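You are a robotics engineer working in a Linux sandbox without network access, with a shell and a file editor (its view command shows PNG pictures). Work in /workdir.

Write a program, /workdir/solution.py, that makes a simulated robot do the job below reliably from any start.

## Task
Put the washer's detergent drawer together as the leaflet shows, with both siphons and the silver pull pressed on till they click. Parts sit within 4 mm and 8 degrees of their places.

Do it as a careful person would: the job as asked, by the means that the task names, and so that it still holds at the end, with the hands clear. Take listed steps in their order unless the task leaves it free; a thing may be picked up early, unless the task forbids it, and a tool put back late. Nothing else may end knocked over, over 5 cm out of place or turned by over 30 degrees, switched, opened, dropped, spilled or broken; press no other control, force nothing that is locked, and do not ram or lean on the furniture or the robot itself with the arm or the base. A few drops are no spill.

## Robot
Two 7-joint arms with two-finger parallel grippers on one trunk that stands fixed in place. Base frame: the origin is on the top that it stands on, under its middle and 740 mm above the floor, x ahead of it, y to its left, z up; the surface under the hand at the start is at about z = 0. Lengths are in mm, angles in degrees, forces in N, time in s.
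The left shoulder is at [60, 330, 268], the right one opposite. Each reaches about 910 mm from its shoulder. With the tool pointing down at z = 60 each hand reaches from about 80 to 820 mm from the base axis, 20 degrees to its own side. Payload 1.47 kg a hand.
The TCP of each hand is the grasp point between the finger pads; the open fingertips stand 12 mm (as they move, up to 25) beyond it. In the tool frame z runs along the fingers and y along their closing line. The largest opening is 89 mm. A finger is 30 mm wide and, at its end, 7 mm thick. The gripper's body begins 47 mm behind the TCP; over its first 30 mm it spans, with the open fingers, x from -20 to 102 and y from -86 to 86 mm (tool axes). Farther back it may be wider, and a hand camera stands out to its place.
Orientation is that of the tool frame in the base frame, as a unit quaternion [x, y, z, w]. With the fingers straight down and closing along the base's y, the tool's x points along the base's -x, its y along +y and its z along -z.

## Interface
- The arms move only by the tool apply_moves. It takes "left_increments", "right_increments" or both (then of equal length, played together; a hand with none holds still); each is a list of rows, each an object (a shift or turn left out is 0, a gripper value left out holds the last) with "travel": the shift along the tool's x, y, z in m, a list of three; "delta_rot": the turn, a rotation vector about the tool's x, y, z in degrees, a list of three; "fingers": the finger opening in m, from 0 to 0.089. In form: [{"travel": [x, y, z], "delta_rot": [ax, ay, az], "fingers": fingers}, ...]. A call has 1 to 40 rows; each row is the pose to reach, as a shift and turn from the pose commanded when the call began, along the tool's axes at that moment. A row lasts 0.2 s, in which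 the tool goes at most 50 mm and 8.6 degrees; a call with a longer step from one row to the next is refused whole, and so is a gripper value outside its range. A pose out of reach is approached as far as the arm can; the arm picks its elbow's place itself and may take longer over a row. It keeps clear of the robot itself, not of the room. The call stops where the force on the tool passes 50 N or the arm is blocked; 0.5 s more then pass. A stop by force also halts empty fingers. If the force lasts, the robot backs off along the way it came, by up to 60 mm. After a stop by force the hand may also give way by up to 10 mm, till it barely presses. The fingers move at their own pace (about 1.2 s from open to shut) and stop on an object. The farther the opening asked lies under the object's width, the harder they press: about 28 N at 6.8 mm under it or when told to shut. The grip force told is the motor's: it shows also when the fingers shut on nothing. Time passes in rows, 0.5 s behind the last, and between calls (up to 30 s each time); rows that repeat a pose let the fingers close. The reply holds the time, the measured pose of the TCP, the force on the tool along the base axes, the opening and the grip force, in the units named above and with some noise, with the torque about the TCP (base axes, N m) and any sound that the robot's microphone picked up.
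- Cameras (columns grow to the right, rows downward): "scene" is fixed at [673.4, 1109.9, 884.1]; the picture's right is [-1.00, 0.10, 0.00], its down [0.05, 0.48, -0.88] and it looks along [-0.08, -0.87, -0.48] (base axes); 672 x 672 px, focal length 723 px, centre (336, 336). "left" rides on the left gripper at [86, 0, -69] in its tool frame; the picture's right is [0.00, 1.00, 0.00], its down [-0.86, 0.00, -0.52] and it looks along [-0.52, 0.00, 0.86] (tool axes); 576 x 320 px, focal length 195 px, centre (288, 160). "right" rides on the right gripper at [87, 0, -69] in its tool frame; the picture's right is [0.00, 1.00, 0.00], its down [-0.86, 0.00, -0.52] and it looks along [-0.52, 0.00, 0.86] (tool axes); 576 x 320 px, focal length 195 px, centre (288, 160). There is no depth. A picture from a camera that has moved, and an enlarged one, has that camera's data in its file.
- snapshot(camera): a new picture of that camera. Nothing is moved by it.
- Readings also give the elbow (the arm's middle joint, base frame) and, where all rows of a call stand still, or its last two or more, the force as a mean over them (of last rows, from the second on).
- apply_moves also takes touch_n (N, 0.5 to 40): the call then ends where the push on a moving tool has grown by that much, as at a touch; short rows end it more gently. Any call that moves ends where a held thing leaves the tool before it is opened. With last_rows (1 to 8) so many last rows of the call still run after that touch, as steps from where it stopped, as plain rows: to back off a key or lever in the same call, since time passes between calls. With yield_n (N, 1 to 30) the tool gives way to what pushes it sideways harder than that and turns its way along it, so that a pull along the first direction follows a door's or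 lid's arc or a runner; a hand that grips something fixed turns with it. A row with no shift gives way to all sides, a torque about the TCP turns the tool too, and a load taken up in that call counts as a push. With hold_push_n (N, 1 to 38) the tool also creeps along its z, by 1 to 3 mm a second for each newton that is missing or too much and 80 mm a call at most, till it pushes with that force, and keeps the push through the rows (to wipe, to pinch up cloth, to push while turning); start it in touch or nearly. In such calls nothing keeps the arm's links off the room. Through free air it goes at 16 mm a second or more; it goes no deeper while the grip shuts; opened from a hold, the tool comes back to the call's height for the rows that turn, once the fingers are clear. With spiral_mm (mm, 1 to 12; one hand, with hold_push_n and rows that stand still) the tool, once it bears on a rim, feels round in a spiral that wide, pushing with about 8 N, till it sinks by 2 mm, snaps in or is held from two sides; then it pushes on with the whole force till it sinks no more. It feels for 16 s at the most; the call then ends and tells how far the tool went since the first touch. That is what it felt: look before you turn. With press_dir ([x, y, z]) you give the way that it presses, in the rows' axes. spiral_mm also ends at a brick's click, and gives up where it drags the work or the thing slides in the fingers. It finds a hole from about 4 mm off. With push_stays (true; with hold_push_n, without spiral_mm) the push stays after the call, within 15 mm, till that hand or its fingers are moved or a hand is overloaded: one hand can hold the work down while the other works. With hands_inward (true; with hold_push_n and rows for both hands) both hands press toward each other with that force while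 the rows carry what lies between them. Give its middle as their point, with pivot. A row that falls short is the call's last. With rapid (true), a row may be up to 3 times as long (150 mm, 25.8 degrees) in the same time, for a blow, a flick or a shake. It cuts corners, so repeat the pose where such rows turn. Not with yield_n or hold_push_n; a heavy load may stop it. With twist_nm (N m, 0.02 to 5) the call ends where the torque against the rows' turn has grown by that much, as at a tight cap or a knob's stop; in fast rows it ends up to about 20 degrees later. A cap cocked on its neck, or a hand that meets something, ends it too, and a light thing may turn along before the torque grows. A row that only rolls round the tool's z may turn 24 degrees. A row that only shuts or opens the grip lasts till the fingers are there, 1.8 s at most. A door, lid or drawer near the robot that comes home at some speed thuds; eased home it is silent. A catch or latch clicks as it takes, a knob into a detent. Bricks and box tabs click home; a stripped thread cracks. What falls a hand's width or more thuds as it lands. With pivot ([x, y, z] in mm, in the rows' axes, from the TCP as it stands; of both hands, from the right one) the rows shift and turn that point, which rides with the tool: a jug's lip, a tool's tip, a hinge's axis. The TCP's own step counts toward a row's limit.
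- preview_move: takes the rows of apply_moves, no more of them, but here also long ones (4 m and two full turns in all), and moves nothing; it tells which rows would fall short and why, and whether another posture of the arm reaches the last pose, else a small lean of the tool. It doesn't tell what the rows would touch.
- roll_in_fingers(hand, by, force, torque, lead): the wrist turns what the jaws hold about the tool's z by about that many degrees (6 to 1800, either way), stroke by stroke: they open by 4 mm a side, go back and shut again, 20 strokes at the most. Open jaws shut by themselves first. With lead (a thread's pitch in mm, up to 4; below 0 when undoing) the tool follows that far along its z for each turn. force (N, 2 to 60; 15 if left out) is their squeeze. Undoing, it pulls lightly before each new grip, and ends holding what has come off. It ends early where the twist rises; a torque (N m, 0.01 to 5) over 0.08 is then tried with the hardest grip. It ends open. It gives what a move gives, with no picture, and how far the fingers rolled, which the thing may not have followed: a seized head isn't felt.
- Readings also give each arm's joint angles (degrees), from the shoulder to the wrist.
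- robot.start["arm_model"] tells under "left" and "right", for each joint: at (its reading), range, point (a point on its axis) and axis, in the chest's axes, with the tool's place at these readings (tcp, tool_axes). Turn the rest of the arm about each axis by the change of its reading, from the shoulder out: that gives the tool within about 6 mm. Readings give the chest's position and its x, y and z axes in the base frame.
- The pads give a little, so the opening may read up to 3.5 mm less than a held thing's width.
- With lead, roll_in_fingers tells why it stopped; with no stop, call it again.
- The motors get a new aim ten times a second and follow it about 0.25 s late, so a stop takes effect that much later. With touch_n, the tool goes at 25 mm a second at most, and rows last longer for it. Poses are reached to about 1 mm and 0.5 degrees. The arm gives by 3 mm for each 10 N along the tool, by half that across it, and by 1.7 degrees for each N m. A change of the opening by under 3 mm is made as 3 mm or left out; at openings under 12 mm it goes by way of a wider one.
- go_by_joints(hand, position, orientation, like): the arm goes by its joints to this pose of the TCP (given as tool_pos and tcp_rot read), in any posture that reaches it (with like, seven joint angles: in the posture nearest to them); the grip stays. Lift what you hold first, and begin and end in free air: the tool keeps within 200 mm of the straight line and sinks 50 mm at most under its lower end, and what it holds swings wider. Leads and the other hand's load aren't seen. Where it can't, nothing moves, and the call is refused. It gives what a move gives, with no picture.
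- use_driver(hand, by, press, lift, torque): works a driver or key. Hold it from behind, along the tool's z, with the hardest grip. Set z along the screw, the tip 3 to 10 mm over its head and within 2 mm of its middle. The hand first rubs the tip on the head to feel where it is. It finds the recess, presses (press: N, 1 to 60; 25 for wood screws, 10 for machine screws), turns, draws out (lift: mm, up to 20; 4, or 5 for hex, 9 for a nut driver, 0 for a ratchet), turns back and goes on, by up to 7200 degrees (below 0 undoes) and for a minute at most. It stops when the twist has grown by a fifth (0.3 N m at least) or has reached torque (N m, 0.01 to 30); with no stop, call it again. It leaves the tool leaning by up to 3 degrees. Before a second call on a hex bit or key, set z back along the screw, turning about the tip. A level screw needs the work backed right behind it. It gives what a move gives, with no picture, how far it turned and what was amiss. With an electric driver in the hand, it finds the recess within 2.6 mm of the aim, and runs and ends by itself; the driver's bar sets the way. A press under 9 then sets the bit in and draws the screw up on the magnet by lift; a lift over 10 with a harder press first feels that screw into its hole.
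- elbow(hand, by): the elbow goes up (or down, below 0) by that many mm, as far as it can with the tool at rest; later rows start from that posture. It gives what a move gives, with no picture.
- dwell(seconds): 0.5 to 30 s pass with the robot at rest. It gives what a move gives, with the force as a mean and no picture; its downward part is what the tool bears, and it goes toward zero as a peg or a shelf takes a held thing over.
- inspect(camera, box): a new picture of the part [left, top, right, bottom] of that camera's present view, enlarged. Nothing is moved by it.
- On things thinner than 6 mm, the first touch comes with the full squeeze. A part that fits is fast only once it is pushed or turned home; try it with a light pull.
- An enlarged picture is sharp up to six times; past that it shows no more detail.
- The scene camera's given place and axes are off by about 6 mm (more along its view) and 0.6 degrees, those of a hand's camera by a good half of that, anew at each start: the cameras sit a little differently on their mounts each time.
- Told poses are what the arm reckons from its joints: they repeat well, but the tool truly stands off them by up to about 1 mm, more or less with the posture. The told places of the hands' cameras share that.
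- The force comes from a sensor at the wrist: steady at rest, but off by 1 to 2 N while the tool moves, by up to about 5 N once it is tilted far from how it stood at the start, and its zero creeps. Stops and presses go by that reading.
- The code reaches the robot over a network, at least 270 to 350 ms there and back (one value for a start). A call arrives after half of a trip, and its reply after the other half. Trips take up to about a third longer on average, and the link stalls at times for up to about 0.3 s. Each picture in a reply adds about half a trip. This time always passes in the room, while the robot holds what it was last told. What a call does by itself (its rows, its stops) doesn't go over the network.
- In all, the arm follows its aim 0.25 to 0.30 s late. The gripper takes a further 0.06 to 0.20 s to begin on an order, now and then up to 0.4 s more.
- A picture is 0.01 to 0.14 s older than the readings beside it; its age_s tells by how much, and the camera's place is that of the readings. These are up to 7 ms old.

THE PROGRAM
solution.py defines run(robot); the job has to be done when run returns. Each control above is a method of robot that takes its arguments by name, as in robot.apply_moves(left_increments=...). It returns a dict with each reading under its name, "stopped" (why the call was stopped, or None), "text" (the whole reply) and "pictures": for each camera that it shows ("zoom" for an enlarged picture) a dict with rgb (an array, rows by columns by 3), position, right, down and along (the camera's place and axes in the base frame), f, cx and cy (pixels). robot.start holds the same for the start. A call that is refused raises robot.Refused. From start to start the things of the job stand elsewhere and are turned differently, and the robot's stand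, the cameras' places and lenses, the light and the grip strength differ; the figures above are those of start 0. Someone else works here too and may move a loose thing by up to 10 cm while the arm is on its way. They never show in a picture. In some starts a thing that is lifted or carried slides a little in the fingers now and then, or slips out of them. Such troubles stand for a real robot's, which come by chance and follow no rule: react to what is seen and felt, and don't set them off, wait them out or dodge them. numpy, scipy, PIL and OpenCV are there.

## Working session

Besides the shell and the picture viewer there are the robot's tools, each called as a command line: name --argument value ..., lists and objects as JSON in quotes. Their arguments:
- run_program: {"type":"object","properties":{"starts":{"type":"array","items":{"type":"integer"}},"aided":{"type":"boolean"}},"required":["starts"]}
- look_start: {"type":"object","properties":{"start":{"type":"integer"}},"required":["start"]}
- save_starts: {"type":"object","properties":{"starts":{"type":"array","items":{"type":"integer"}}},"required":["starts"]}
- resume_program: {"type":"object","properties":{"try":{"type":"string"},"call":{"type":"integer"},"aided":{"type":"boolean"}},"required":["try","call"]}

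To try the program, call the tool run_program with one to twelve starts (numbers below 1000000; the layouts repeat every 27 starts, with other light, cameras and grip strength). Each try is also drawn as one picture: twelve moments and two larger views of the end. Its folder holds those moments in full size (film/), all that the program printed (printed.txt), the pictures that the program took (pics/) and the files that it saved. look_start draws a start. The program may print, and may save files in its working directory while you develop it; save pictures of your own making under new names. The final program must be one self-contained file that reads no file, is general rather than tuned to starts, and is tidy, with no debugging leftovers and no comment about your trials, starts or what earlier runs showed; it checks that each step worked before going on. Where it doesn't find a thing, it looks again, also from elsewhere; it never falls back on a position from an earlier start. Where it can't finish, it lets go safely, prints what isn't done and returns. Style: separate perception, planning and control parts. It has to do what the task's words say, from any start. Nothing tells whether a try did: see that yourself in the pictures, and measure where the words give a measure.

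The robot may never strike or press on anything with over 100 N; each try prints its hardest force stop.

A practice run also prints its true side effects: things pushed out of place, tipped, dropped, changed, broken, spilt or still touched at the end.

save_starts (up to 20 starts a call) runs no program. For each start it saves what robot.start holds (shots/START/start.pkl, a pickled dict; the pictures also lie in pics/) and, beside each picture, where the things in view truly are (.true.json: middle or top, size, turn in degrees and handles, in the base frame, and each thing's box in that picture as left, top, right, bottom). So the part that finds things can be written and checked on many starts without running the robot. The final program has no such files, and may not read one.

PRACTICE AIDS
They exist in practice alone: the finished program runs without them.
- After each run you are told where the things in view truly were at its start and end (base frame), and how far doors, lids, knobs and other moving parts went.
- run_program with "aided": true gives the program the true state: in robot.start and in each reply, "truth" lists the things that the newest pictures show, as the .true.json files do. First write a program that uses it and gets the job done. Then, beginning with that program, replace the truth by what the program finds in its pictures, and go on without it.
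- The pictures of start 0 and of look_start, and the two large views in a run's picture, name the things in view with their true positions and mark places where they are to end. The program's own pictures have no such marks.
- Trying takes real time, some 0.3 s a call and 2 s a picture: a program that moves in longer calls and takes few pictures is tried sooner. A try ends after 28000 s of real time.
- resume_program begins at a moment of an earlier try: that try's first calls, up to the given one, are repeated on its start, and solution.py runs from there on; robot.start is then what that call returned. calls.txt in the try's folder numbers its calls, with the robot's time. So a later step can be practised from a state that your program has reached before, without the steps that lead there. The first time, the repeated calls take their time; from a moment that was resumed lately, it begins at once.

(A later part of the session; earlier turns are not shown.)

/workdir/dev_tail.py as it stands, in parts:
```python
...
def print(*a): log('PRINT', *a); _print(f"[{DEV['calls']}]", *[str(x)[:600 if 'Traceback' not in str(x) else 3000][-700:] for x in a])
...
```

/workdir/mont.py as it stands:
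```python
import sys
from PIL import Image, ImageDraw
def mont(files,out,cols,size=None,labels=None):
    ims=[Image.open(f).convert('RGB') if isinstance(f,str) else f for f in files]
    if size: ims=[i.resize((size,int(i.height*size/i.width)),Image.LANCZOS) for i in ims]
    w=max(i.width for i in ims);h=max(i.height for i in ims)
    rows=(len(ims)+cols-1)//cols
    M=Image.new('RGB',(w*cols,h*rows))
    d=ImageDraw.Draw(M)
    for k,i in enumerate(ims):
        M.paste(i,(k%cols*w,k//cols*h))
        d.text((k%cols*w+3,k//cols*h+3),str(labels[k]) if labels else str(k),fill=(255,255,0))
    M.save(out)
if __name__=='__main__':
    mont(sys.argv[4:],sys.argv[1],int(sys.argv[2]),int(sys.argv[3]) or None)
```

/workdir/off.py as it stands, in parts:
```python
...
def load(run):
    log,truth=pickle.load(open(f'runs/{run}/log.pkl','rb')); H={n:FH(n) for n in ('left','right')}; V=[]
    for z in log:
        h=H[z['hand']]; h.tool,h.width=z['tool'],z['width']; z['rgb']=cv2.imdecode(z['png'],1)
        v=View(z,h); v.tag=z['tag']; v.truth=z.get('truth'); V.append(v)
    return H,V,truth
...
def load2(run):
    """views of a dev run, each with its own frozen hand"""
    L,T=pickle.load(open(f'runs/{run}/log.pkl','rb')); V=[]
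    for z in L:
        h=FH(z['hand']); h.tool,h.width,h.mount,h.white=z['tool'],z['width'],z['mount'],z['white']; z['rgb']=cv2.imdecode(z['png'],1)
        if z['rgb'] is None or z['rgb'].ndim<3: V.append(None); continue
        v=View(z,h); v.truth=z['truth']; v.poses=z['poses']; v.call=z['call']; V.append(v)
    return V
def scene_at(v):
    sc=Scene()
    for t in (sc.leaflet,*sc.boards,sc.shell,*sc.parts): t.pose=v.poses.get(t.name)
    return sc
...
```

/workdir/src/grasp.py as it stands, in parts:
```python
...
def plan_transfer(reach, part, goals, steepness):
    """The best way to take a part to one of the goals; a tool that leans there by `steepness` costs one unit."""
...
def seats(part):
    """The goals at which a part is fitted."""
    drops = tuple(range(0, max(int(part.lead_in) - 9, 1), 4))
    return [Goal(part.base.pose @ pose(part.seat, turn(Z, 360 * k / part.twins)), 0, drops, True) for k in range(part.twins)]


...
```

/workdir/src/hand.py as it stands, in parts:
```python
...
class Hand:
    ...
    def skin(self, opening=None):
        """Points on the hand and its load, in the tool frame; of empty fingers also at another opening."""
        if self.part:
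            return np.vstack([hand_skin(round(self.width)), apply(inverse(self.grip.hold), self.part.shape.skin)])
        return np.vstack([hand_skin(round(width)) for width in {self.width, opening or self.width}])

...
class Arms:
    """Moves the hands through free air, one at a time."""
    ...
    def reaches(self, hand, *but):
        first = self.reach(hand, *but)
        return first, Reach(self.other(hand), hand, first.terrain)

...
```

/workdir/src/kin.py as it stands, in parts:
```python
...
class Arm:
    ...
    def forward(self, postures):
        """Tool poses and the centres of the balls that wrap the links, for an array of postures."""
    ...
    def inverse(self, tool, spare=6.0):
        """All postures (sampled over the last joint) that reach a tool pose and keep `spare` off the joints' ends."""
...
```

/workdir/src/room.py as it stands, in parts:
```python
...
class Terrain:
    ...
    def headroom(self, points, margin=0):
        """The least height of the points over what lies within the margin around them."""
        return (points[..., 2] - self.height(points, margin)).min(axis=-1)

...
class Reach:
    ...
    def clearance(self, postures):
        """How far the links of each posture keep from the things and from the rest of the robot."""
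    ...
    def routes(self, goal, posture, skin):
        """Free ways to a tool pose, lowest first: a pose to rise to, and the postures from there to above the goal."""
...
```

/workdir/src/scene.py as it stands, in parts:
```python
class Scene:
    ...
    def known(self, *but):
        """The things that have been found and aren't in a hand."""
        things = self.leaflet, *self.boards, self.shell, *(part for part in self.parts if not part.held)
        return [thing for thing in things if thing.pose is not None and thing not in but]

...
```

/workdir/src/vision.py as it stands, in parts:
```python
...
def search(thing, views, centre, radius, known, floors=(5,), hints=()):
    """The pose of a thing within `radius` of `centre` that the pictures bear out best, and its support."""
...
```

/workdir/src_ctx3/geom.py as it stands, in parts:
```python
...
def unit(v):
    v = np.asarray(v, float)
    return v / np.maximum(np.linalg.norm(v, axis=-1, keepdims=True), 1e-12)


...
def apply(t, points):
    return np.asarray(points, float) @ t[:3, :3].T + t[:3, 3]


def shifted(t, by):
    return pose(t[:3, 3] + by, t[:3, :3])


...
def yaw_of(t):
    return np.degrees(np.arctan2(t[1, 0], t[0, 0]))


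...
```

```bash
cd /workdir; cat src/hand.py src/look.py; cat dev_tail.py build.py
```

```text
# ======================================================================================================================
# Control
# ======================================================================================================================
class Setback(Exception):
    """A step didn't work out."""


class Hand:
    """One arm with its gripper and camera."""

    def __init__(self, robot, name):
        self.robot, self.name = robot, name
        self.arm = Arm(robot.start["arm_model"][name], np.array(robot.start["chest position"]))
        self.mount, self.white = np.eye(4), np.float32([0.02, -0.07])
        self.part = self.grip = None
        self.snaps = 0
        self._note(robot.start)
        self.home = self.joints
        self.lens = View(robot.start["pictures"][name], self)

    def _note(self, reply):
        self.tool = pose(reply[f"{self.name}_tool_pos"], Rotation.from_quat(reply[f"{self.name}_tcp_rot"]).as_matrix())
        self.joints = np.array(reply[f"{self.name}_joint angles"])
        self.width = reply[f"{self.name}_width"]
        self.force = np.array(reply[f"{self.name}_wrist_force"])
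        self.snaps += any(sound in str(reply.get("heard")) for sound in ("snap", "click"))
        if self.part:
            self.part.pose = self.tool @ inverse(self.grip.hold)
        return reply

    def bear(self, part, grip):
        """Notes what the fingers hold, and how."""
        self.part, self.grip = part, grip
        part.held, part.pose = True, self.tool @ inverse(grip.hold)

    def forget_load(self):
        if self.part:
            self.part.held, self.part, self.grip = False, None, None

    def pinches(self, width):
        """Whether the shut fingers stand as far apart as something of this width keeps them."""
        return max(width - 4.5, 1.2) < self.width < width + 1.5

    def skin(self, opening=None):
        """Points on the hand and its load, in the tool frame; of empty fingers also at another opening."""
        if self.part:
            return np.vstack([hand_skin(round(self.width)), apply(inverse(self.grip.hold), self.part.shape.skin)])
        return np.vstack([hand_skin(round(width)) for width in {self.width, opening or self.width}])

    def picture(self, target=None, radius=None):
        """A picture of all that the camera sees, or one enlarged to a radius around a target."""
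        lens = self.lens
        if target is not None:
            target = apply(lens.tool @ inverse(self.tool), target)
            half = np.clip(radius / lens.grain(target) / lens.size[1], 1 / 12, 1 / 2) * lens.size
            middle = np.clip(lens.project(target), half, lens.size - half)
        if target is None or half[1] > 0.45 * lens.size[1]:
            reply = self.robot.snapshot(camera=self.name)
        else:
            reply = self.robot.inspect(camera=self.name, box=np.r_[middle - half, middle + half].round().astype(int).tolist())
        return View(next(iter(reply["pictures"].values())), self)

    def run(self, twists, opening=None, **options):
        """Plays rows, each a shift and turn from the present pose, along the base's axes."""
        rows = []
        for twist in twists:
            travel, spin = np.reshape(twist, (2, 3)) @ self.tool[:3, :3]
            rows.append({"travel": (travel / 1000).tolist(), "delta_rot": spin.tolist()})
            if opening is not None:
                rows[-1]["fingers"] = float(np.clip(opening, 0, FULL_OPENING)) / 1000
        return self._note(self.robot.apply_moves(**{f"{self.name}_increments": rows}, **options))

    def slide(self, goal, step=20.0, **options):
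        """Goes to a pose in a straight line, by rows of about this length; tells why it was stopped, if it was."""
        twist = twist_between(self.tool, goal)
        count = int(np.clip(np.ceil(max(np.linalg.norm(twist[:3]) / step, np.linalg.norm(twist[3:]) / 5)), 1, 40))
        return self.run([twist * (k + 1) / count for k in range(count)], **options)["stopped"]

    def rise(self, by, step=15.0, **options):
        return self.slide(shifted(self.tool, by * Z), step, **options)

    def settle(self, goal, spots, tolerance):
        """Comes down on a pose till the spots that ride with the tool are right; tiny moves alone would stick."""
        for _ in range(6):
            miss = apply(goal, spots) - apply(self.tool, spots)
            if np.abs(miss * (1, 1, 0.3)).max() < tolerance:
                break
            twist = twist_between(self.tool, goal)
            if np.linalg.norm(twist[:3]) > 25 or np.linalg.norm(twist[3:]) > 6:
                reason = self.slide(shifted(goal, 8 * Z), 5, touch_n=6)
            else:
                reason = self.run([twist + np.r_[0, 0, height, 0, 0, 0] for height in (8, 8, 5, 2, 0)])["stopped"]
            if reason:
                raise Setback(f"the approach was {reason}")
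        log("settled", _, np.abs(miss).max(axis=0))  # dev

    def set_fingers(self, opening):
        self.run([np.zeros(6)] * 2, opening)

    def swing(self, posture, splits=3):
        """Goes to a posture by the joints; a swing that is refused is made in halves."""
        tool = self.arm.forward(posture)[0]
        try:
            reply = self.robot.go_by_joints(hand=self.name, position=tool[:3, 3].tolist(), like=posture.tolist(),
                                            orientation=Rotation.from_matrix(tool[:3, :3]).as_quat().tolist())
        except self.robot.Refused as refusal:
            log("refused", refusal, self.joints, posture)  # dev
            if not splits:
                raise Setback("the arm finds no way there") from refusal
            self.swing((self.joints + posture) / 2, splits - 1)
            self.swing(posture, splits - 1)
            return
        if self._note(reply)["stopped"]:
            raise Setback(f"the swing was {reply['stopped']}")
        if np.abs(self.joints - posture).max() > 15: log("off posture", self.joints, posture)  # dev


class Arms:
    """Moves the hands through free air, one at a time."""

    def __init__(self, robot, scene):
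        self.scene = scene
        self.hands = Hand(robot, "left"), Hand(robot, "right")

    def other(self, hand):
        return self.hands[hand is self.hands[0]]

    def loaded(self):
        return next((hand for hand in self.hands if hand.part), None)

    def nearest(self, point):
        return min(self.hands, key=lambda hand: np.linalg.norm(hand.arm.shoulder - point))

    def reach(self, hand, *but):
        return Reach(hand, self.other(hand), Terrain(self.scene.known(*but)))

    def reaches(self, hand, *but):
        first = self.reach(hand, *but)
        return first, Reach(self.other(hand), hand, first.terrain)

    def clear_the_way(self):
        """Lifts both hands over everything and takes them to their sides, from where they overlook the table."""
        for hand in self.hands:
            hand.rise(max(0, 350 - hand.tool[2, 3]), 40, opening=NARROW)
        self.choose_homes()
        for hand in self.hands:
            hand.swing(hand.home)

    def choose_homes(self):
        """Parks each hand as far out as its shoulder is free to turn."""
        for hand, side in zip(self.hands, (1, -1)):
            reach = self.reach(hand)
            options = [reach.posture(pose((320, side * y, 360), tool_down(-side * 115))) for y in range(480, 200, -40)]
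            hand.home = options[np.argmin([cost + k / 3 for k, (_, cost) in enumerate(options)])][0]

    def park(self, hand):
        if np.abs(hand.joints - hand.home).max() > 15:
            self._travel(self.reach(hand), hand.arm.forward(hand.home)[0], hand.home, hand.skin())

    def go_over(self, reach, tool, posture, opening=None):
        """Takes a hand over the things to a pose, or to above it; empty fingers take on the opening there."""
        hand = reach.hand
        self.park(self.other(hand))
        self._travel(reach, tool, posture, hand.skin(opening))
        if opening is not None and not hand.part and abs(opening - hand.width) > 2:
            hand.set_fingers(opening)
        if hand.tool[2, 3] > tool[2, 3] + 110:
            hand.slide(shifted(tool, 90 * Z), 30)

    def go(self, reach, tool, posture, opening=None):
        self.go_over(reach, tool, posture, opening)
        if reach.hand.tool[2, 3] > tool[2, 3] + 3 and reach.hand.slide(tool, 5, touch_n=6):
            raise Setback("something is in the way")

    @staticmethod
    def _travel(reach, tool, posture, skin):
        hand = reach.hand
        for _ in range(4):
            route = next(reach.routes(tool, posture, skin), None)
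            if route and route[0][2, 3] < hand.tool[2, 3] + 3:
                for stop in route[1]:
                    hand.swing(stop)
                return
            if reason := hand.slide(shifted(route[0], Z) if route else shifted(hand.tool, 40 * Z), 20):
                raise Setback(f"the lift was {reason}")
        raise Setback("the arm finds no way there")


class Lookout:
    """Takes the cameras where they show the things, and keeps the scene up to date."""

    def __init__(self, arms, scene):
        self.arms, self.scene = arms, scene

    def overview(self, aside=0):
        """Pictures of the whole table from high above."""
        views = []
        for hand, side in zip(self.arms.hands, (1, -1)):
            reach = self.arms.reach(hand)
            for x, y, z, pitch in ((430, 150, 480, -12), (620, 130, 450, -15), (630, 380, 440, -30)):
                tool = pose((x - aside, side * (y + aside), z), tool_down(180, pitch) @ CAMERA[:3, :3]) @ inverse(CAMERA)
                if self._go_to_any(reach, [(tool, reach.posture(tool)[0])]):
                    views.append(hand.picture())
        return views

    def _go_to_any(self, reach, stations):
        """Takes the hand to the first of the stations that it gets to."""
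        for tool, posture in itertools.islice(stations, 3):
            if posture is not None and next(reach.routes(tool, posture, reach.hand.skin(NARROW)), None):
                self.arms.go(reach, tool, posture, NARROW)
                return True
        return False

    def circle(self, hand, thing, distance, count, variety=-0.1):
        """Takes a hand round a thing, and yields at each place from which its camera shows it."""
        reach, others, earlier = self.arms.reach(hand), self.scene.known(thing), []
        top = apply(thing.pose, thing.shape.skin)
        top = top[top[:, 2] >= np.median(top[:, 2])][::max(1, len(top) // 60)]

        def hiding(eye):
            hidden = [t.shape.pierced(apply(inverse(t.pose), eye), apply(inverse(t.pose), top + 2 * Z)) for t in others]
            return np.any(hidden, axis=0).mean() > 0.35

        for _ in range(count):
            if self._go_to_any(reach, plan_view(reach, thing.middle, distance, earlier, hand.skin(NARROW), hiding, variety)):
                earlier.append(hand.tool @ CAMERA)
                yield

    def around(self, thing, distance, count=3):
        """Wide pictures of a thing from several sides."""
        hand = self.arms.nearest(thing.middle)
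        return [hand.picture() for _ in self.circle(hand, thing, distance, count)]

    def find(self, thing, views, centre=TABLE_MIDDLE, radius=550):
        """Searches pictures for a thing and notes it if they bear it out well enough."""
        floors = (4, 40) if isinstance(thing, Part) and radius < 200 else (4,) if isinstance(thing, Part) else (0,)
        hints = [] if thing.pose is None else [thing.pose]
        at, share = search(thing, views, centre, radius, self.scene.known(thing), floors, hints) if views else (None, 0)
        log("find", thing.name, radius, share, [round(r[0], 2) for r in DEBUG[:4]], truth(thing, at))  # dev
        if share > 0.3:
            self.scene.put(thing, at)
        return share

    def calibrate(self, hand):
        """Learns from the shell how the hand's camera sits and what white looks like in it."""
        shell = self.scene.shell
        for distance in (260, 290, 240):
            wide, close = [], []
            for _ in self.circle(hand, shell, distance, 4, 0.3):
                wide.append(hand.picture())
                if np.linalg.norm(wide[-1].camera[:3, 3] - shell.middle) > 300:
                    close.append(hand.picture(shell.middle, shell.shape.radius))
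            at = fit(shell.shape, shell.pose, wide + close, (10, 10, 0.3, 0.1, 0.1, 3),
                     (6, 6, 4, 4, 2.5, 2.5, 1.5, 1, 0.7, 0.5, 0.4), hands=[hand])
            shares = [support(shell.shape, at, [view])[0] for view in wide]
            log("calibrate", hand.name, shares, twist_between(np.eye(4), hand.mount), truth(shell, at))  # dev
            if len(wide) > 2 and min(shares) > 0.45:
                self.scene.put(shell, at)
                whites = [view.chroma()[view.silhouette(shell.shape.solids, at, 0) & view.clear] for view in wide]
                hand.white = np.median(np.vstack(whites), axis=0)
                return wide
            hand.mount = np.eye(4)
            self.find(shell, self.around(shell, 330, 2), shell.middle, 200)
        raise Setback(f"the {hand.name} camera doesn't show the shell well")

    def survey(self):
        """Finds everything on the table."""
        scene, overview = self.scene, self.overview()
        for thing in (*scene.boards, scene.shell, scene.leaflet):
            if self.find(thing, overview) < 0.35:
                overview += self.overview(70)
                if self.find(thing, overview) < 0.3:
                    raise Setback(f"the {thing.name} isn't to be seen")
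        self.arms.choose_homes()
        views = []
        for hand in reversed(self.arms.hands):
            views += self.calibrate(hand)
            for board in scene.boards:
                if hand is self.arms.nearest(board.middle):
                    views += self.around(board, 270)
        self._tell_boards_apart(views)
        self.find(scene.leaflet, overview, scene.leaflet.middle, 30)
        self.recheck(views, (*scene.boards, scene.leaflet))
        doubtful = [part for part in scene.parts
                    if self.find(part, views, part.board.middle, 240) < 0.5 and self.find(part, views) < 0.55]
        for part in doubtful:
            self.locate(part)

    def _tell_boards_apart(self, views):
        boards, others = self.scene.boards, self.scene.known(*self.scene.boards)
        places = [board.middle for board in boards]
        ways = [[search(board, views, place, 40, others, (0,)) for board, place in zip(boards, order)]
                for order in (places, places[::-1])]
        log("boards", [[share for _, share in way] for way in ways])  # dev
        for board, (at, _) in zip(boards, max(ways, key=lambda way: sum(share for _, share in way))):
            board.pose = at

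    def locate(self, thing):
        """Looks closely at a thing; where it isn't, looks around that place and then all over."""
        loose, wide = isinstance(thing, Part), []
        for attempt in range(4):
            if attempt == 1 and wide:
                self.find(thing, wide + self.around(thing, 280, 2), thing.middle, 170)
            elif attempt or thing.pose is None:
                views = [view for place in (*self.scene.boards, self.scene.shell) for view in self.around(place, 220 + 40 * attempt)]
                self.find(thing, views + (self.overview() if attempt > 2 else []))
            if thing.pose is not None:
                hand, before, close = self.arms.nearest(thing.middle), thing.pose, []
                for _ in self.circle(hand, thing, max(190, 2.2 * thing.shape.radius), 3):
                    close.append(hand.picture(thing.middle, thing.shape.radius + 22))
                wide = [hand.picture()]
                if self.find(thing, close, thing.middle, 25 if loose else 130) > (0.6 if loose else 0.42):
                    return wide + [self.arms.other(hand).picture()]
                self.scene.put(thing, before)
        raise Setback(f"the {thing.name} isn't to be seen")

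    def recheck(self, views, things):
        """Follows those of the things that the pictures no longer show in their places."""
        for thing in things:
            share, count = support(thing.shape, thing.pose, views, self.scene.known(thing), 1.5)
            log("recheck" if count <= 40 or share >= 0.33 else "MOVED", thing.name, share, count, truth(thing, thing.pose))  # dev
            if count > 40 and share < 0.33:
                self.locate(thing)

    def glance(self, hand, thing, target, radius, play):
        """A thing's pose as one picture from where the hand is corrects it, or None if it isn't there."""
        at, share = refit(thing.shape, thing.pose, hand.picture(target, radius), play, self.scene.known(thing))
        log("glance", thing.name, share, twist_between(thing.pose, at), truth(thing, at))  # dev
        return at if share > 0.42 else None

    def held(self, hand):
        """Where the tool is in the frame of the part that it holds."""
        part, grip = hand.part, hand.grip
        hold, share = fit_held(part, hand.picture(part.middle, part.shape.radius + 4), grip.hold, self.scene.known())
        log("held", share, hand.width, twist_between(inverse(grip.hold) @ pose(part.shape.middle), inverse(hold) @ pose(part.shape.middle)), truth(part, hand.tool @ inverse(hold)))  # dev
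        if not hand.pinches(grip.width):
            raise Setback("it is no longer in the fingers")
        distance, by = gap(hold, grip.hold)
        if share > 0.3 and (distance > 2 or by > 4):
            hand.bear(part, replace(grip, hold=hold))
        return hold if share > 0.3 else grip.hold


# ---- development harness (never part of the final program)
import pickle, time, traceback, copy, os
np.set_printoptions(precision=2, suppress=True, linewidth=220)
DEV = dict(calls=0, truth={}, time=0, views=[], t0=time.time())
TN = {'shell': 'detergent drawer shell', 'leaflet': 'detergent drawer leaflet', 'front panel': 'drawer front panel', 'silver pull': 'silver drawer pull'}
def _fmt(a):
    if isinstance(a, (float, np.floating)): return f'{a:.2f}'
    if isinstance(a, list): return '[' + ' '.join(_fmt(x) for x in a) + ']'
    return ' '.join(str(a).split())
_print = print
def log(*a):
    with open('log.txt', 'a') as f: _print(f"[{DEV['calls']} v{len(DEV['views']) - 1} {DEV['time']:.0f}s]", *map(_fmt, a), file=f)
def print(*a): log('PRINT', *a); _print(f"[{DEV['calls']}]", *[str(x)[:600 if 'Traceback' not in str(x) else 3000][-700:] for x in a])
def verdict():
    T = DEV['truth']; s = T.get('detergent drawer shell')
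    if not s: return
    sc = Scene(); R = turn(Z, s['yaw']); sc.shell.pose = pose(s['centre'] - R @ sc.shell.shape.middle, R); out = []
    for p in sc.parts:
        p.pose = p.base.pose @ pose(p.seat); t = T.get(TN.get(p.name, p.name))
        if t:
            d = np.linalg.norm(p.middle - t['centre']); y = abs((t['yaw'] - s['yaw'] + 180 / p.twins) % (360 / p.twins) - 180 / p.twins) * (p.twins < 3)
            out.append((d, max(y, t['tilt']), p.name))
    print('TRUE worst', f"{max(out)[0]:.1f} mm {max(out)[2]}, {max(o[1] for o in out):.0f} deg; off:", [o[2] for o in out if o[0] > 3.5 or o[1] > 7], f'real {time.time() - DEV["t0"]:.0f}s')
def truth(t, at):
    tr = DEV['truth'].get(TN.get(t.name, t.name))
    if not tr or at is None: return ''
    d = apply(at, t.shape.middle) - tr['centre']
    return f"|T d={np.round(d, 1)} tilt {angle(at[:3, 2], Z):.0f}/{tr['tilt']:.0f} dyaw {(yaw_of(at) - tr['yaw'] + 180 / t.twins) % (360 / t.twins) - 180 / t.twins:.1f}"
def describe(tr):
    g, a, b = tr.grip, tr.taking, tr.leaving
    return (f"{tr.reach.hand.name} to {'seat' if b.goal.is_seat else b.goal.pose[:3, 3].round()} cost {tr.cost:.1f} grip {g.cost:.1f} w{g.width:.0f} pick tilt {angle(a.tool[:3, 2], -Z):.0f} camup {a.tool[2, 0] > 0} open {a.opening} c{a.cost:.1f}"
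            f" | place tilt {angle(b.tool[:3, 2], -Z):.0f} open {b.opening} drop {b.drop} c{b.cost:.1f}")
class Spy:
    def __init__(s, robot): s._r = robot; s.start = robot.start; s.Refused = robot.Refused; s._see(robot.start)
    def _see(s, r):
        DEV['time'] = r.get('time', DEV['time'])
        for t in r.get('truth') or []: 
            o = DEV['truth'].get(t['name']); DEV['truth'][t['name']] = t
            if o and ('leaflet' in t['name'] or 'board' in t['name'] or 'shell' in t['name']) and np.linalg.norm(np.subtract(o['centre'], t['centre'])) > 3.5: log('SHIFT', t['name'], o['centre'], t['centre'])
    def __getattr__(s, name):
        def call(**k):
            r = getattr(s._r, name)(**k); s._see(r); DEV['calls'] += 1
            if r.get('stopped') and ('touch_n' not in k or 'changed by as much' not in r['stopped']) and 'spiral_mm' not in k: log('STOPPED', name, r['stopped'])
            tr = DEV['truth'].get('detergent drawer leaflet')
            if tr and 'job' in DEV and 'left_joint angles' in r:
                lf = DEV['job'].scene.leaflet; R = turn(Z, tr['yaw']); inv = inverse(pose(tr['centre'] - R @ lf.shape.middle, R))
                for h in DEV['job'].arms.hands:
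                    q = np.array(r[h.name + '_joint angles']); d = lf.shape.distance(apply(inv, h.arm.housing(q))).min()
                    if d < DEV.get('near', 15) - 1: DEV['near'] = d; log('NEAR LEAFLET', name, h.name, d, q)
            for key in r:
                if ('sound' in key or 'heard' in key) and r[key]: log('SOUND', key, r[key])
            return r
        return call
_view_init = View.__init__
def _logged_init(s, picture, hand):
    _view_init(s, picture, hand)
    z = {k: v for k, v in picture.items() if k != 'rgb'}
    z.update(png=cv2.imencode('.png', picture['rgb'])[1], hand=hand.name, tool=hand.tool, width=hand.width, mount=hand.mount, white=hand.white, call=DEV['calls'], truth=dict(DEV['truth']),
             poses={t.name: t.pose for t in DEV['job'].scene.known()} if 'job' in DEV else {})
    s.index = len(DEV['views']); DEV['views'].append(z)
View.__init__ = _logged_init
def checkpoint(job, tag):
    state = dict(calls=DEV['calls'], things={t.name: (t.pose, getattr(t, 'fitted', False)) for t in job.scene.known()}, start=DEV['start'],
                 hands={h.name: (h.mount, h.white, h.home, h.tool, h.joints, h.width) for h in job.arms.hands})
    pickle.dump(state, open(f'state_{DEV["calls"]}.pkl', 'wb')); log('CHECKPOINT', tag, f'real {time.time() - DEV["t0"]:.0f}s')
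_job_init, _fit_part, _prepare, _run = Job.__init__, Job.fit_part, Job.prepare, run
def _init(s, robot): _job_init(s, robot); DEV['job'] = s
def _fit(s, part):
    if part.fitted: return
    if STOP_AT and STOP_AT in part.name: raise Setback('dev stop')
    checkpoint(s, part.name); _fit_part(s, part)
def _resume(s):
    st = DEV['state']
    for t in (s.scene.leaflet, *s.scene.boards, s.scene.shell, *s.scene.parts):
        if t.name in st['things']: t.pose, t.fitted = st['things'][t.name]; t.clicked = t.fitted and t.clicks
    for h in s.arms.hands: h.mount, h.white, h.home, h.tool, h.joints, h.width = st['hands'][h.name]
    DEV['calls'] = st['calls']
Job.__init__, Job.fit_part = _init, _fit
_picture = Hand.picture
def _pic(s, target=None, radius=None):
    v = _picture(s, target, radius); tr = DEV['truth'].get('detergent drawer leaflet')
    if tr and DEV['calls'] < 40 and DEV.get('leaf', 0) < 2:
        R = turn(Z, tr['yaw']); lf = DEV['job'].scene.leaflet; P = pose(tr['centre'] - R @ lf.shape.middle, R)
        c = apply(P, [(x, y, z) for x in (115, 165) for y, z in ((-92, 14), (-60, 70))])
        if v.shows(c).all(): DEV['leaf'] = DEV.get('leaf', 0) + 1; _picture(s, c.mean(axis=0), 45); DEV['views'][-1]['leaf'] = P
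    return v
Hand.picture = _pic
def run(robot):
    spy = Spy(robot)
    if RESUME:
        DEV['state'] = pickle.loads(__import__('base64').b64decode(RESUME)); spy.start = DEV['state']['start']; Job.prepare = _resume
    DEV['start'] = {k: v for k, v in spy.start.items() if k not in ('text', 'truth', 'pictures')}
    DEV['start']['pictures'] = {n: dict(p, rgb=np.zeros(p['rgb'].shape, bool)[..., :1].astype(np.uint8)) for n, p in spy.start['pictures'].items() if n != 'scene'}
    try: _run(spy)
    except Exception: print(traceback.format_exc())
    verdict(); log('END', f'real {time.time() - DEV["t0"]:.0f}s')
    pickle.dump((DEV['views'], DEV['truth']), open('log.pkl', 'wb'))
"""build.py final | dev [stop_at] [state.pkl]"""
import sys,base64,re,zlib
src=''.join(open(f'/workdir/src/{f}.py').read() for f in 'geom parts vision scene kin room grasp hand look job'.split())
if sys.argv[1]=='final':
    src=''.join(l for l in src.splitlines(True) if not l.rstrip().endswith('# dev')).replace(' as e:',':')
else:
    stop=sys.argv[2] if len(sys.argv)>2 and sys.argv[2]!='-' else ''
    res=base64.b64encode(zlib.compress(open(sys.argv[3],'rb').read())).decode() if len(sys.argv)>3 else ''
    src+=open('/workdir/dev_tail.py').read().replace("pickle.loads(__import__('base64').b64decode(RESUME))","pickle.loads(__import__('zlib').decompress(__import__('base64').b64decode(RESUME)))")+f'STOP_AT={stop!r}\nRESUME={res!r}\n'
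compile(src,'solution.py','exec'); open('/workdir/solution.py','w').write(src); print(len(src.splitlines()),'lines')
```

```bash
cd /workdir; ls runs | tail -20; grep -n -E "^\[(28[5-9]|29[0-9]) " runs/017_start6/log.txt | cut -c1-260; echo; sed -n 285,297p runs/017_start6/calls.txt | cut -c1-400
```

```text
011_start1
012_start1
012_start20
013_start0
013_start17
013_start2
013_start20
014_start1
014_start3
015_start1
016_start1
016_start3
017_start0
017_start13
017_start17
017_start2
017_start20
017_start25
017_start6
017_start9
189:[290 v116 542s] find teal flap 25 0.73 [2.50 2.50 2.49 2.49] |T d=[-0. -0. -1.5] tilt 2/0 dyaw 0.8
190:[291 v117 542s] recheck leaflet 0.56 164.00 |T d=[ 3.2 -0.1 -1.1] tilt 0/0 dyaw 0.3
191:[291 v117 542s] recheck insert board 0.56 240.50 |T d=[ 0.9 -0.8 -0.3] tilt 0/0 dyaw -0.0
192:[291 v117 542s] recheck panel board 0.57 348.00 |T d=[ 0.2 -0.3 -0.8] tilt 0/0 dyaw 0.1
193:[291 v117 542s] recheck shell 0.53 1035.00 |T d=[ 1.6 -0.1 -0.8] tilt 0/0 dyaw -0.4
194:[291 v117 542s] MOVED dark sieve 0.23 117.50 |T d=[-685. 324. -23.4] tilt 114/0 dyaw 8.7
195:[292 v117 548s] refused it found no way there; nothing moved [-0.7 22.6 -2. 73.1 13.3 92.2 56.9] [ 147.08 -34.43 -11.17 147.74 -13.47 52.5 -156. ]
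196:[293 v117 554s] SHIFT detergent drawer leaflet [216.00 51.00 133.00] [114.00 -57.00 147.00]
197:[294 v117 554s] STOPPED go_by_joints stopped (right hand): the force on the tool passed its limit at 75 N (the readings are from after the stop); the commanded pose is now the measured one
198:[294 v117 554s] PRINT The teal flap: the swing was stopped (right hand): the force on the tool passed its limit at 75 N (the readings are from after the stop); the commanded pose is now the measured one.
199:[294 v117 556s] SHIFT detergent drawer leaflet [114.00 -57.00 147.00] [137.00 -60.00 133.00]
200:[296 v117 559s] NEAR LEAFLET go_by_joints right -0.64 [ 7.8 38.7 4.4 78.9 -3.3 62.4 -137. ]
201:[299 v119 565s] SHIFT detergent drawer leaflet [137.00 -60.00 133.00] [187.00 -66.00 133.00]

285 536.8 s inspect
286 540.3 s go_by_joints
287 540.6 s inspect
288 542.4 s go_by_joints
289 542.8 s inspect
290 543.3 s snapshot
291 544.5 s snapshot
292 548.1 s apply_moves
293 552.1 s go_by_joints
294 553.9 s go_by_joints
295 555.7 s apply_moves
296 559.2 s go_by_joints
297 559.6 s inspect
```

```bash
cd /workdir; grep -n -E "^\[(31[0-9]|32[0-5]) " runs/017_start20/log.txt | cut -c1-260; echo; sed -n 314,324p runs/017_start20/calls.txt | cut -c1-400; cat off.py
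```

```text
231:[310 v116 637s] glance teal flap 0.74 [-0.14 0.08 -0.29 0.36 1.08 0.1 ] |T d=[-0.7 -1.4 -0.9] tilt 1/0 dyaw -0.3
232:[310 v116 637s] CHECK teal flap True [0.37 -0.30 1.15]
233:[310 v116 637s] CHECKPOINT dark sieve real 892s
234:[318 v120 650s] find dark sieve 25 0.80 [2.16 2.16 2.15 1.90] |T d=[-1. -1.4 -0.9] tilt 0/0 dyaw -0.4
235:[319 v121 650s] recheck leaflet 0.60 254.00 |T d=[ 0.2 -0.2 0. ] tilt 0/0 dyaw -0.1
236:[319 v121 650s] recheck insert board 0.66 83.00 |T d=[-0.3 -1. -0.4] tilt 0/0 dyaw 0.2
237:[319 v121 650s] recheck panel board 0.73 132.50 |T d=[-0.6 -0.4 -0.2] tilt 0/0 dyaw 0.3
238:[319 v121 650s] recheck shell 0.79 349.00 |T d=[-0.5 -2.2 -0.5] tilt 0/0 dyaw -0.4
239:[319 v121 650s] recheck slotted cover 0.73 159.50 |T d=[ 0.2 -0.8 -0.3] tilt 12/12 dyaw 0.1
240:[319 v121 650s] recheck gel cup 0.45 20.00 |T d=[-0.3 -0.4 -0.6] tilt 1/0 dyaw -0.1
241:[319 v121 650s] recheck front panel 0.48 74.00 |T d=[-0.8 0.1 0.1] tilt 0/0 dyaw 0.4
242:[319 v121 650s] recheck silver pull 0.67 131.50 |T d=[1. 0.4 0.4] tilt 8/9 dyaw 0.3
243:[319 v121 650s] plan left to seat cost 7.5 grip 0.2 w4 pick tilt 15 camup False open 20 c1.9 | place tilt 15 open 20 drop 0 c2.4
244:[320 v121 660s] SHIFT detergent drawer leaflet [495.00 102.00 133.00] [478.00 -11.00 133.00]
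245:[321 v121 660s] STOPPED go_by_joints stopped (left hand): the force on the tool passed its limit at 62 N (the readings are from after the stop); the commanded pose is now the measured one
246:[321 v121 660s] PRINT The dark sieve: the swing was stopped (left hand): the force on the tool passed its limit at 62 N (the readings are from after the stop); the commanded pose is now the measured one.

314 647.0 s go_by_joints
315 647.3 s inspect
316 649.6 s go_by_joints
317 649.9 s inspect
318 650.4 s snapshot
319 651.5 s snapshot
320 657.2 s go_by_joints
321 659.5 s go_by_joints
322 660.9 s apply_moves
323 663.0 s go_by_joints
324 664.7 s go_by_joints
import pickle,sys,os,time,glob
import numpy as np
np.set_printoptions(precision=2,suppress=True,linewidth=220)
for f in 'geom parts vision scene kin room grasp hand look job'.split():
    if os.path.exists(f'src/{f}.py'): exec(compile(open(f'src/{f}.py').read(),f'src/{f}.py','exec'))
class FakeRobot:
    def __init__(s,n): s.start=pickle.load(open(f'shots/{n}/start.pkl','rb'))
from PIL import Image, ImageDraw
from mont import mont
class FH:
    def __init__(s,n): s.name=n; s.mount=np.eye(4); s.white=np.float32([0.02,-0.07]); s.part=None
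def load(run):
    log,truth=pickle.load(open(f'runs/{run}/log.pkl','rb')); H={n:FH(n) for n in ('left','right')}; V=[]
    for z in log:
        h=H[z['hand']]; h.tool,h.width=z['tool'],z['width']; z['rgb']=cv2.imdecode(z['png'],1)
        v=View(z,h); v.tag=z['tag']; v.truth=z.get('truth'); V.append(v)
    return H,V,truth
TN={'shell':'detergent drawer shell','leaflet':'detergent drawer leaflet','front panel':'drawer front panel','silver pull':'silver drawer pull'}
def tn(t): return TN.get(t.name,t.name)
def overlay(v,items,scale=1,mask=True):
    im=v.rgb.copy()
    if mask: im[~v.clear]=im[~v.clear]//2+np.uint8([0,0,100])
    im=cv2.resize(im,None,fx=scale,fy=scale,interpolation=cv2.INTER_CUBIC)
    for shape,T in items:
        if T is None: continue
        P,t,o,outl,idx=shape.visible_edges(apply(inverse(T),v.camera[:3,3]))
        for u,ol in zip((v.project(apply(T,P))+.5)*scale-.5,outl):
            if abs(u).max()<5000: cv2.circle(im,tuple(int(x) for x in np.round(u*16)),12,(255,0,0) if ol else (0,255,255),-1,cv2.LINE_AA,4)
    return Image.fromarray(im)

def err(t,at,T):
    c=apply(at,t.shape.middle); tr=T[tn(t)]
    tilt=np.degrees(np.arccos(np.clip(at[2,2],-1,1)))
    dy=(yaw_of(at)-tr['yaw']+180/t.twins)%(360/t.twins)-180/t.twins
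    return f"d={np.linalg.norm(c-tr['centre']):5.1f} dz={c[2]-tr['centre'][2]:4.1f} tilt {tilt:4.0f}/{tr['tilt']:3.0f} dyaw {dy:5.1f}"
def whiten(H,V,shell):
    for h in H.values():
        h.white=np.median(np.vstack([v.chroma()[v.silhouette(shell.shape.solids,shell.pose,0)&v.clear] for v in V if v.hand is h and v.tag.startswith('shell')]),axis=0)

def log(*a): print(*a)
def truth(*a): return ''
def load2(run):
    """views of a dev run, each with its own frozen hand"""
    L,T=pickle.load(open(f'runs/{run}/log.pkl','rb')); V=[]
    for z in L:
        h=FH(z['hand']); h.tool,h.width,h.mount,h.white=z['tool'],z['width'],z['mount'],z['white']; z['rgb']=cv2.imdecode(z['png'],1)
        if z['rgb'] is None or z['rgb'].ndim<3: V.append(None); continue
        v=View(z,h); v.truth=z['truth']; v.poses=z['poses']; v.call=z['call']; V.append(v)
    return V
def scene_at(v):
    sc=Scene()
    for t in (sc.leaflet,*sc.boards,sc.shell,*sc.parts): t.pose=v.poses.get(t.name)
    return sc
def show(V,ids,cols=3,size=500,out='pics/m.png',only=None):
    ims=[]
    for i in ids:
        sc=scene_at(V[i]); ims.append(overlay(V[i],[(t.shape,t.pose) for t in sc.known() if only is None or any(o in t.name for o in only)],mask=False))
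    mont(ims,out,cols,size,ids)
```

```bash
cd /workdir; export OMP_NUM_THREADS=1 OPENBLAS_NUM_THREADS=1; ls runs/017_start20 runs/017_start20/film | head -50; cat > t17.py <<'E'
exec(open('off.py').read())
run='017_start20'
V=load2(run); st=pickle.load(open(f'runs/{run}/state_310.pkl','rb'))
class R: start=st['start']
for n,p in R.start['pictures'].items(): p['rgb']=np.zeros((320,576,3),np.uint8)
sc=scene_at(V[121]); A=Arms(R,sc)
for h in A.hands: h.mount,h.white,h.home,h.tool,h.joints,h.width=st['hands'][h.name]; print(h.name,h.home,h.joints,h.tool[:3,3])
for i in range(116,126): print(i,V[i].call,V[i].hand.name,V[i].tool[:3,3],V[i].tool[:3,2])
for t in sc.known(): print(t.name,t.middle,yaw_of(t.pose))
E
python t17.py
```

```text
runs/017_start20:
calls.txt
film
film.png
log.pkl
log.txt
pics
printed.txt
solution.py
state_123.pkl
state_206.pkl
state_239.pkl
state_275.pkl
state_310.pkl
state_395.pkl
state_428.pkl
state_463.pkl
state_505.pkl
state_60.pkl

runs/017_start20/film:
00_0s.png
01_55s.png
02_95s.png
03_171s.png
04_244s.png
05_397s.png
06_493s.png
07_681s.png
08_940s.png
09_1164s.png
10_1368s.png
11_1551s.png
left [-27.78 -34.07  -1.51 125.9   -0.85  88.16  36.  ] [-27.5 -34.   -1.7 125.9  -0.9  88.3  36.4] [319.5 479.5 359.2]
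right [-27.78 -34.07  -1.5  125.9   -0.84  88.16  36.  ] [ -4.7  10.5   3.3 124.7   9.6  45.4  80.2] [ 536.4 -319.8  111.8]
116 310 right [ 536.4 -319.8  111.8] [-0.    0.13 -0.99]
117 313 right [ 346.1 -328.   128.3] [-0. -0. -1.]
118 315 right [ 346.1 -325.4  128.3] [-0.  0. -1.]
119 317 right [ 256.9 -358.7  122.3] [-0.25  0.44 -0.86]
120 318 right [ 256.9 -358.7  122.3] [-0.25  0.44 -0.86]
121 319 left [319.5 479.5 359.2] [-0. -0. -1.]
122 325 right [ 305.9 -257.4  137.3] [-0.13  0.22 -0.97]
123 327 right [ 246.9 -342.8  159.5] [-0.25  0.43 -0.87]
124 329 right [ 256.6 -295.7  121.3] [-0.25 -0.43 -0.87]
125 330 right [ 256.6 -295.7  121.3] [-0.25 -0.43 -0.87]
leaflet [495.16 101.84 133.01] -19.07593794371151
insert board [ 785.65 -219.99   10.56] 1.1642525026997406
panel board [ 279.36 -246.37   10.85] 6.328753988975273
shell [ 536.52 -269.25   19.52] 91.58916108922013
pink siphon [ 479.76 -210.77   31.66] -178.41307753424516
blue siphon [ 457.96 -261.77   31.23] -148.43953581338025
release catch [ 511.43 -259.95   27.09] 91.55672901309329
orange flap [ 559.84 -208.56   31.06] 91.8943364090087
teal flap [ 536.28 -319.35   30.12] -88.30786945475494
dark sieve [ 238.02 -327.44   34.14] 5.624977903550967
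slotted cover [ 828.18 -128.83   25.68] 108.08033174048532
gel cup [ 733.66 -136.42   31.36] -179.07885677475295
front panel [ 268.21 -147.86   43.09] 6.368342790738066
silver pull [ 166.01 -247.62   18.36] 52.28455830293299
```

```bash
cd /workdir; export OMP_NUM_THREADS=1 OPENBLAS_NUM_THREADS=1; cat >> t17.py <<'E'
L,Rr=A.hands; sieve=sc.parts[5]
for p in sc.parts[:5]: p.fitted=True
Rr.tool=V[120].tool; q=Rr.arm.inverse(Rr.tool); Rr.joints=q[np.abs(q-Rr.joints).sum(1).argmin()]
rs=A.reaches(Rr,sieve)
for r in rs:
    tr=plan_transfer(r,sieve,seats(sieve),15)
    print(r.hand.name,tr and (tr.cost,tr.grip.cost,tr.taking.cost,tr.leaving.cost,tr.taking.posture,tr.leaving.posture))
tr=plan_transfer(rs[1],sieve,seats(sieve),15)
route=next(rs[1].routes(shifted(tr.taking.tool,25*Z),tr.taking.posture,L.skin(20)))
print(route)
a,b=L.joints,route[1][-1]
path=np.linspace(a,b,21); T=L.arm.forward(path)[0]
for q,t,c in zip(path,T,rs[1].clearance(path)):
    p=t[:3,3]; d=unit(T[-1,:3,3]-T[0,:3,3]); off=p-T[0,:3,3]; off-=d*(off@d)
    print(q.round(),p.round(),round(np.linalg.norm(off)),round(c), rs[1].terrain.headroom(apply(t,L.skin(20)),18).round())
E
python t17.py | tail -28
```

```text
silver pull [ 166.01 -247.62   18.36] 52.28455830293299
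right (np.float64(8.796245495528568), np.float64(0.7664887012116852), np.float64(1.5432115219471174), np.float64(1.895938078202873), array([ -5.77, -11.63,   8.99, 158.52,   0.01,  62.93,  -3.  ]), array([ 28.55,  11.32, -13.67, 135.17, -37.04,  47.88, -48.  ]))
left (np.float64(5.5439796470528115), np.float64(0.21536584200442888), np.float64(1.9419228971010243), np.float64(2.3719663248950247), array([70.65, 57.  , -1.62, 56.93, 16.94, 70.5 , 69.  ]), array([ 57.61,  65.65,  -4.6 ,  45.61,  14.68,  56.76, 141.  ]))
(array([[  0.42,   0.91,  -0.  , 319.5 ],
       [  0.91,  -0.42,  -0.  , 479.5 ],
       [ -0.  ,  -0.  ,  -1.  , 359.2 ],
       [  0.  ,   0.  ,   0.  ,   1.  ]]), [array([68.  , 54.61,  3.29, 54.14, 12.33, 75.13, 72.  ])])
[-28. -34.  -2. 126.  -1.  88.  36.] [320. 480. 359.] 0 39 335.0
[-23. -30.  -1. 122.  -0.  88.  38.] [353. 463. 363.] 35 39 338.0
[-18. -25.  -1. 119.   0.  87.  40.] [385. 441. 364.] 70 39 339.0
[-13. -21.  -1. 115.   1.  86.  42.] [416. 415. 364.] 104 39 339.0
[ -8. -16.  -1. 112.   2.  86.  44.] [445. 384. 362.] 136 39 337.0
[ -4. -12.  -0. 108.   2.  85.  45.] [471. 349. 358.] 166 39 333.0
[  1.  -7.  -0. 104.   3.  84.  47.] [494. 310. 353.] 193 39 327.0
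[  6.  -3.   0. 101.   4.  84.  49.] [513. 267. 346.] 216 39 320.0
[11.  1.  0. 97.  4. 83. 51.] [527. 221. 337.] 235 39 152.0
[15.  6.  1. 94.  5. 82. 52.] [536. 172. 326.] 250 39 37.0
[20. 10.  1. 90.  6. 82. 54.] [539. 121. 314.] 258 39 22.0
[25. 15.  1. 86.  6. 81. 56.] [537.  69. 300.] 261 39 65.0
[30. 19.  1. 83.  7. 80. 58.] [528.  16. 285.] 258 39 65.0
[35. 24.  2. 79.  8. 80. 60.] [513. -37. 268.] 248 39 147.0
[39. 28.  2. 76.  8. 79. 61.] [491. -88. 249.] 231 39 222.0
[44. 32.  2. 72.  9. 78. 63.] [ 463. -138.  230.] 208 39 202.0
[49. 37.  2. 68. 10. 78. 65.] [ 430. -184.  209.] 178 39 142.0
[54. 41.  3. 65. 10. 77. 67.] [ 390. -227.  187.] 142 39 120.0
[58. 46.  3. 61. 11. 76. 68.] [ 345. -266.  164.] 100 39 128.0
[63. 50.  3. 58. 12. 76. 70.] [ 296. -299.  140.] 52 39 90.0
[68. 55.  3. 54. 12. 75. 72.] [ 243. -327.  115.] 0 39 65.0
```

View /workdir/runs/017_start20/film/07_681s.png

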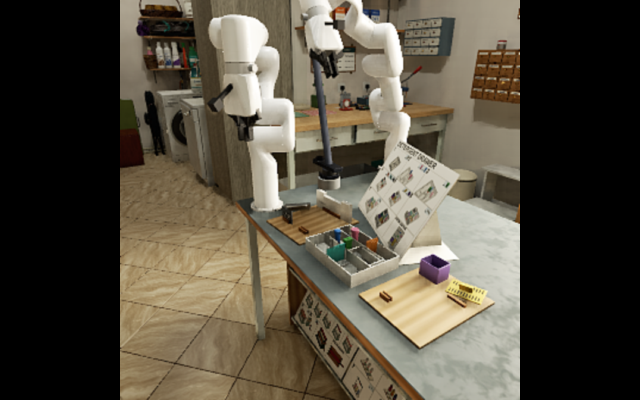

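```bash
cd /workdir; for d in runs/016_start* runs/017_start*; do echo "== $d"; grep -E "left the tool|no longer in the|thud|missed it" $d/log.txt | cut -c1-200 | head -12; done
```

```text
== runs/016_start1
== runs/016_start3
== runs/017_start0
== runs/017_start13
[143 v54 323s] STOPPED apply_moves stopped in row 2 (left hand): the held thing left the tool; the commanded pose is now the measured one
[143 v54 323s] PRINT The blue siphon: the lift was stopped in row 2 (left hand): the held thing left the tool; the commanded pose is now the measured one.
[307 v110 606s] PRINT The teal flap: it is no longer in the fingers.
[308 v110 608s] STOPPED apply_moves stopped in row 1 (right hand): the held thing left the tool; the commanded pose is now the measured one
[308 v110 608s] PRINT The teal flap: the lift was stopped in row 1 (right hand): the held thing left the tool; the commanded pose is now the measured one.
[469 v177 850s] STOPPED apply_moves stopped in row 2 (left hand): the held thing left the tool; the commanded pose is now the measured one
[469 v177 850s] PRINT The slotted cover: the lift was stopped in row 2 (left hand): the held thing left the tool; the commanded pose is now the measured one.
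[572 v217 1014s] STOPPED apply_moves stopped in row 5 (right hand): the held thing left the tool; the commanded pose is now the measured one
[572 v217 1014s] PRINT The front panel: the approach was stopped in row 5 (right hand): the held thing left the tool; the commanded pose is now the measured one.
== runs/017_start17
== runs/017_start2
== runs/017_start20
[348 v132 705s] STOPPED apply_moves stopped in row 6 (left hand): the held thing left the tool; the commanded pose is now the measured one
[348 v132 705s] PRINT The dark sieve: the lift was stopped in row 6 (left hand): the held thing left the tool; the commanded pose is now the measured one.
== runs/017_start25
== runs/017_start6
== runs/017_start9
[331 v120 620s] STOPPED go_by_joints stopped (right hand): the held thing left the tool; the commanded pose is now the measured one
[331 v120 620s] PRINT The teal flap: the swing was stopped (right hand): the held thing left the tool; the commanded pose is now the measured one.grep: runs/016_start1/log.txt: No such file or directory
grep: runs/016_start3/log.txt: No such file or directory
```

```bash
cd /workdir; for d in runs/016_start* runs/017_start*; do echo "== $d"; grep -E "\] held " $d/log.txt | awk '{print}' | python3 -c "
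import sys,re
for l in sys.stdin:
    m=re.search(r'held ([\d.]+) ([\d.]+) \[([^\]]*)\]',l); v=[float(x) for x in m.group(3).split()]
    if max(map(abs,v[:3]))>1.5 or max(map(abs,v[3:]))>4 or float(m.group(1))<0.5: print(l.strip()[:150])
" | head -12; done
```

```text
== runs/016_start1
== runs/016_start3
== runs/017_start0
== runs/017_start13
[307 v110 606s] held 0.24 0.00 [ 0.16 0.09 0.04 -0.15 0.05 0.1 ] |T d=[-4.3 43.4 45.7] tilt 1/4 dyaw 1.8
[342 v124 657s] held 0.78 3.80 [-3.77 0.56 9.76 0.47 2.28 0.69] |T d=[ 0.5 5.3 -7.7] tilt 2/1 dyaw -1.0
[523 v198 932s] held 0.74 50.00 [ 0.51 -0.13 5.72 -0.03 0.97 -0.01] |T d=[-0.3 0.9 0.6] tilt 1/1 dyaw -0.1
[632 v247 1113s] held 0.71 31.80 [-1.27 0.41 2.4 0.19 -0.48 0.14] |T d=[-0.2 2. 2.2] tilt 1/1 dyaw -0.5
== runs/017_start17
[287 v107 558s] held 0.59 4.00 [-4.86 -0.75 4.5 -0.13 -8.39 -0.88] |T d=[ 0.9 5. -5.4] tilt 9/0 dyaw 0.8
== runs/017_start2
[513 v183 1024s] held 0.77 80.10 [-1.68 -0.16 0.74 0.11 -0.47 -0.08] |T d=[ 0.5 -2.3 0.1] tilt 1/1 dyaw 0.1
== runs/017_start20
[181 v71 430s] held 0.79 20.70 [-3.07 -0.45 0.25 0.01 -0.44 -0.01] |T d=[ 0.3 -2.3 0.2] tilt 1/1 dyaw -4.3
[447 v170 885s] held 0.70 50.00 [-0.84 0.2 3.78 0.11 -0.55 0.01] |T d=[-0.4 -1.4 -0.6] tilt 1/0 dyaw 0.3
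== runs/017_start25
[312 v122 622s] held 0.77 4.00 [ 3.4 -0.71 -4.37 -0.39 8.17 0.13] |T d=[ 0.4 -2.8 3.6] tilt 8/0 dyaw 0.2
== runs/017_start6
[236 v94 453s] held 0.46 26.00 [-0.71 0.1 -0.16 0. 0.19 0.08] |T d=[ 0.6 1.6 -1.3] tilt 0/1 dyaw 0.2
== runs/017_start9
[154 v57 327s] held 0.82 20.90 [-2.24 0.06 3.37 0.04 1.9 0.04] |T d=[ 2.7 -4.7 -2.1] tilt 84/87 dyaw -3.6grep: runs/016_start1/log.txt: No such file or directory
grep: runs/016_start3/log.txt: No such file or directory
```

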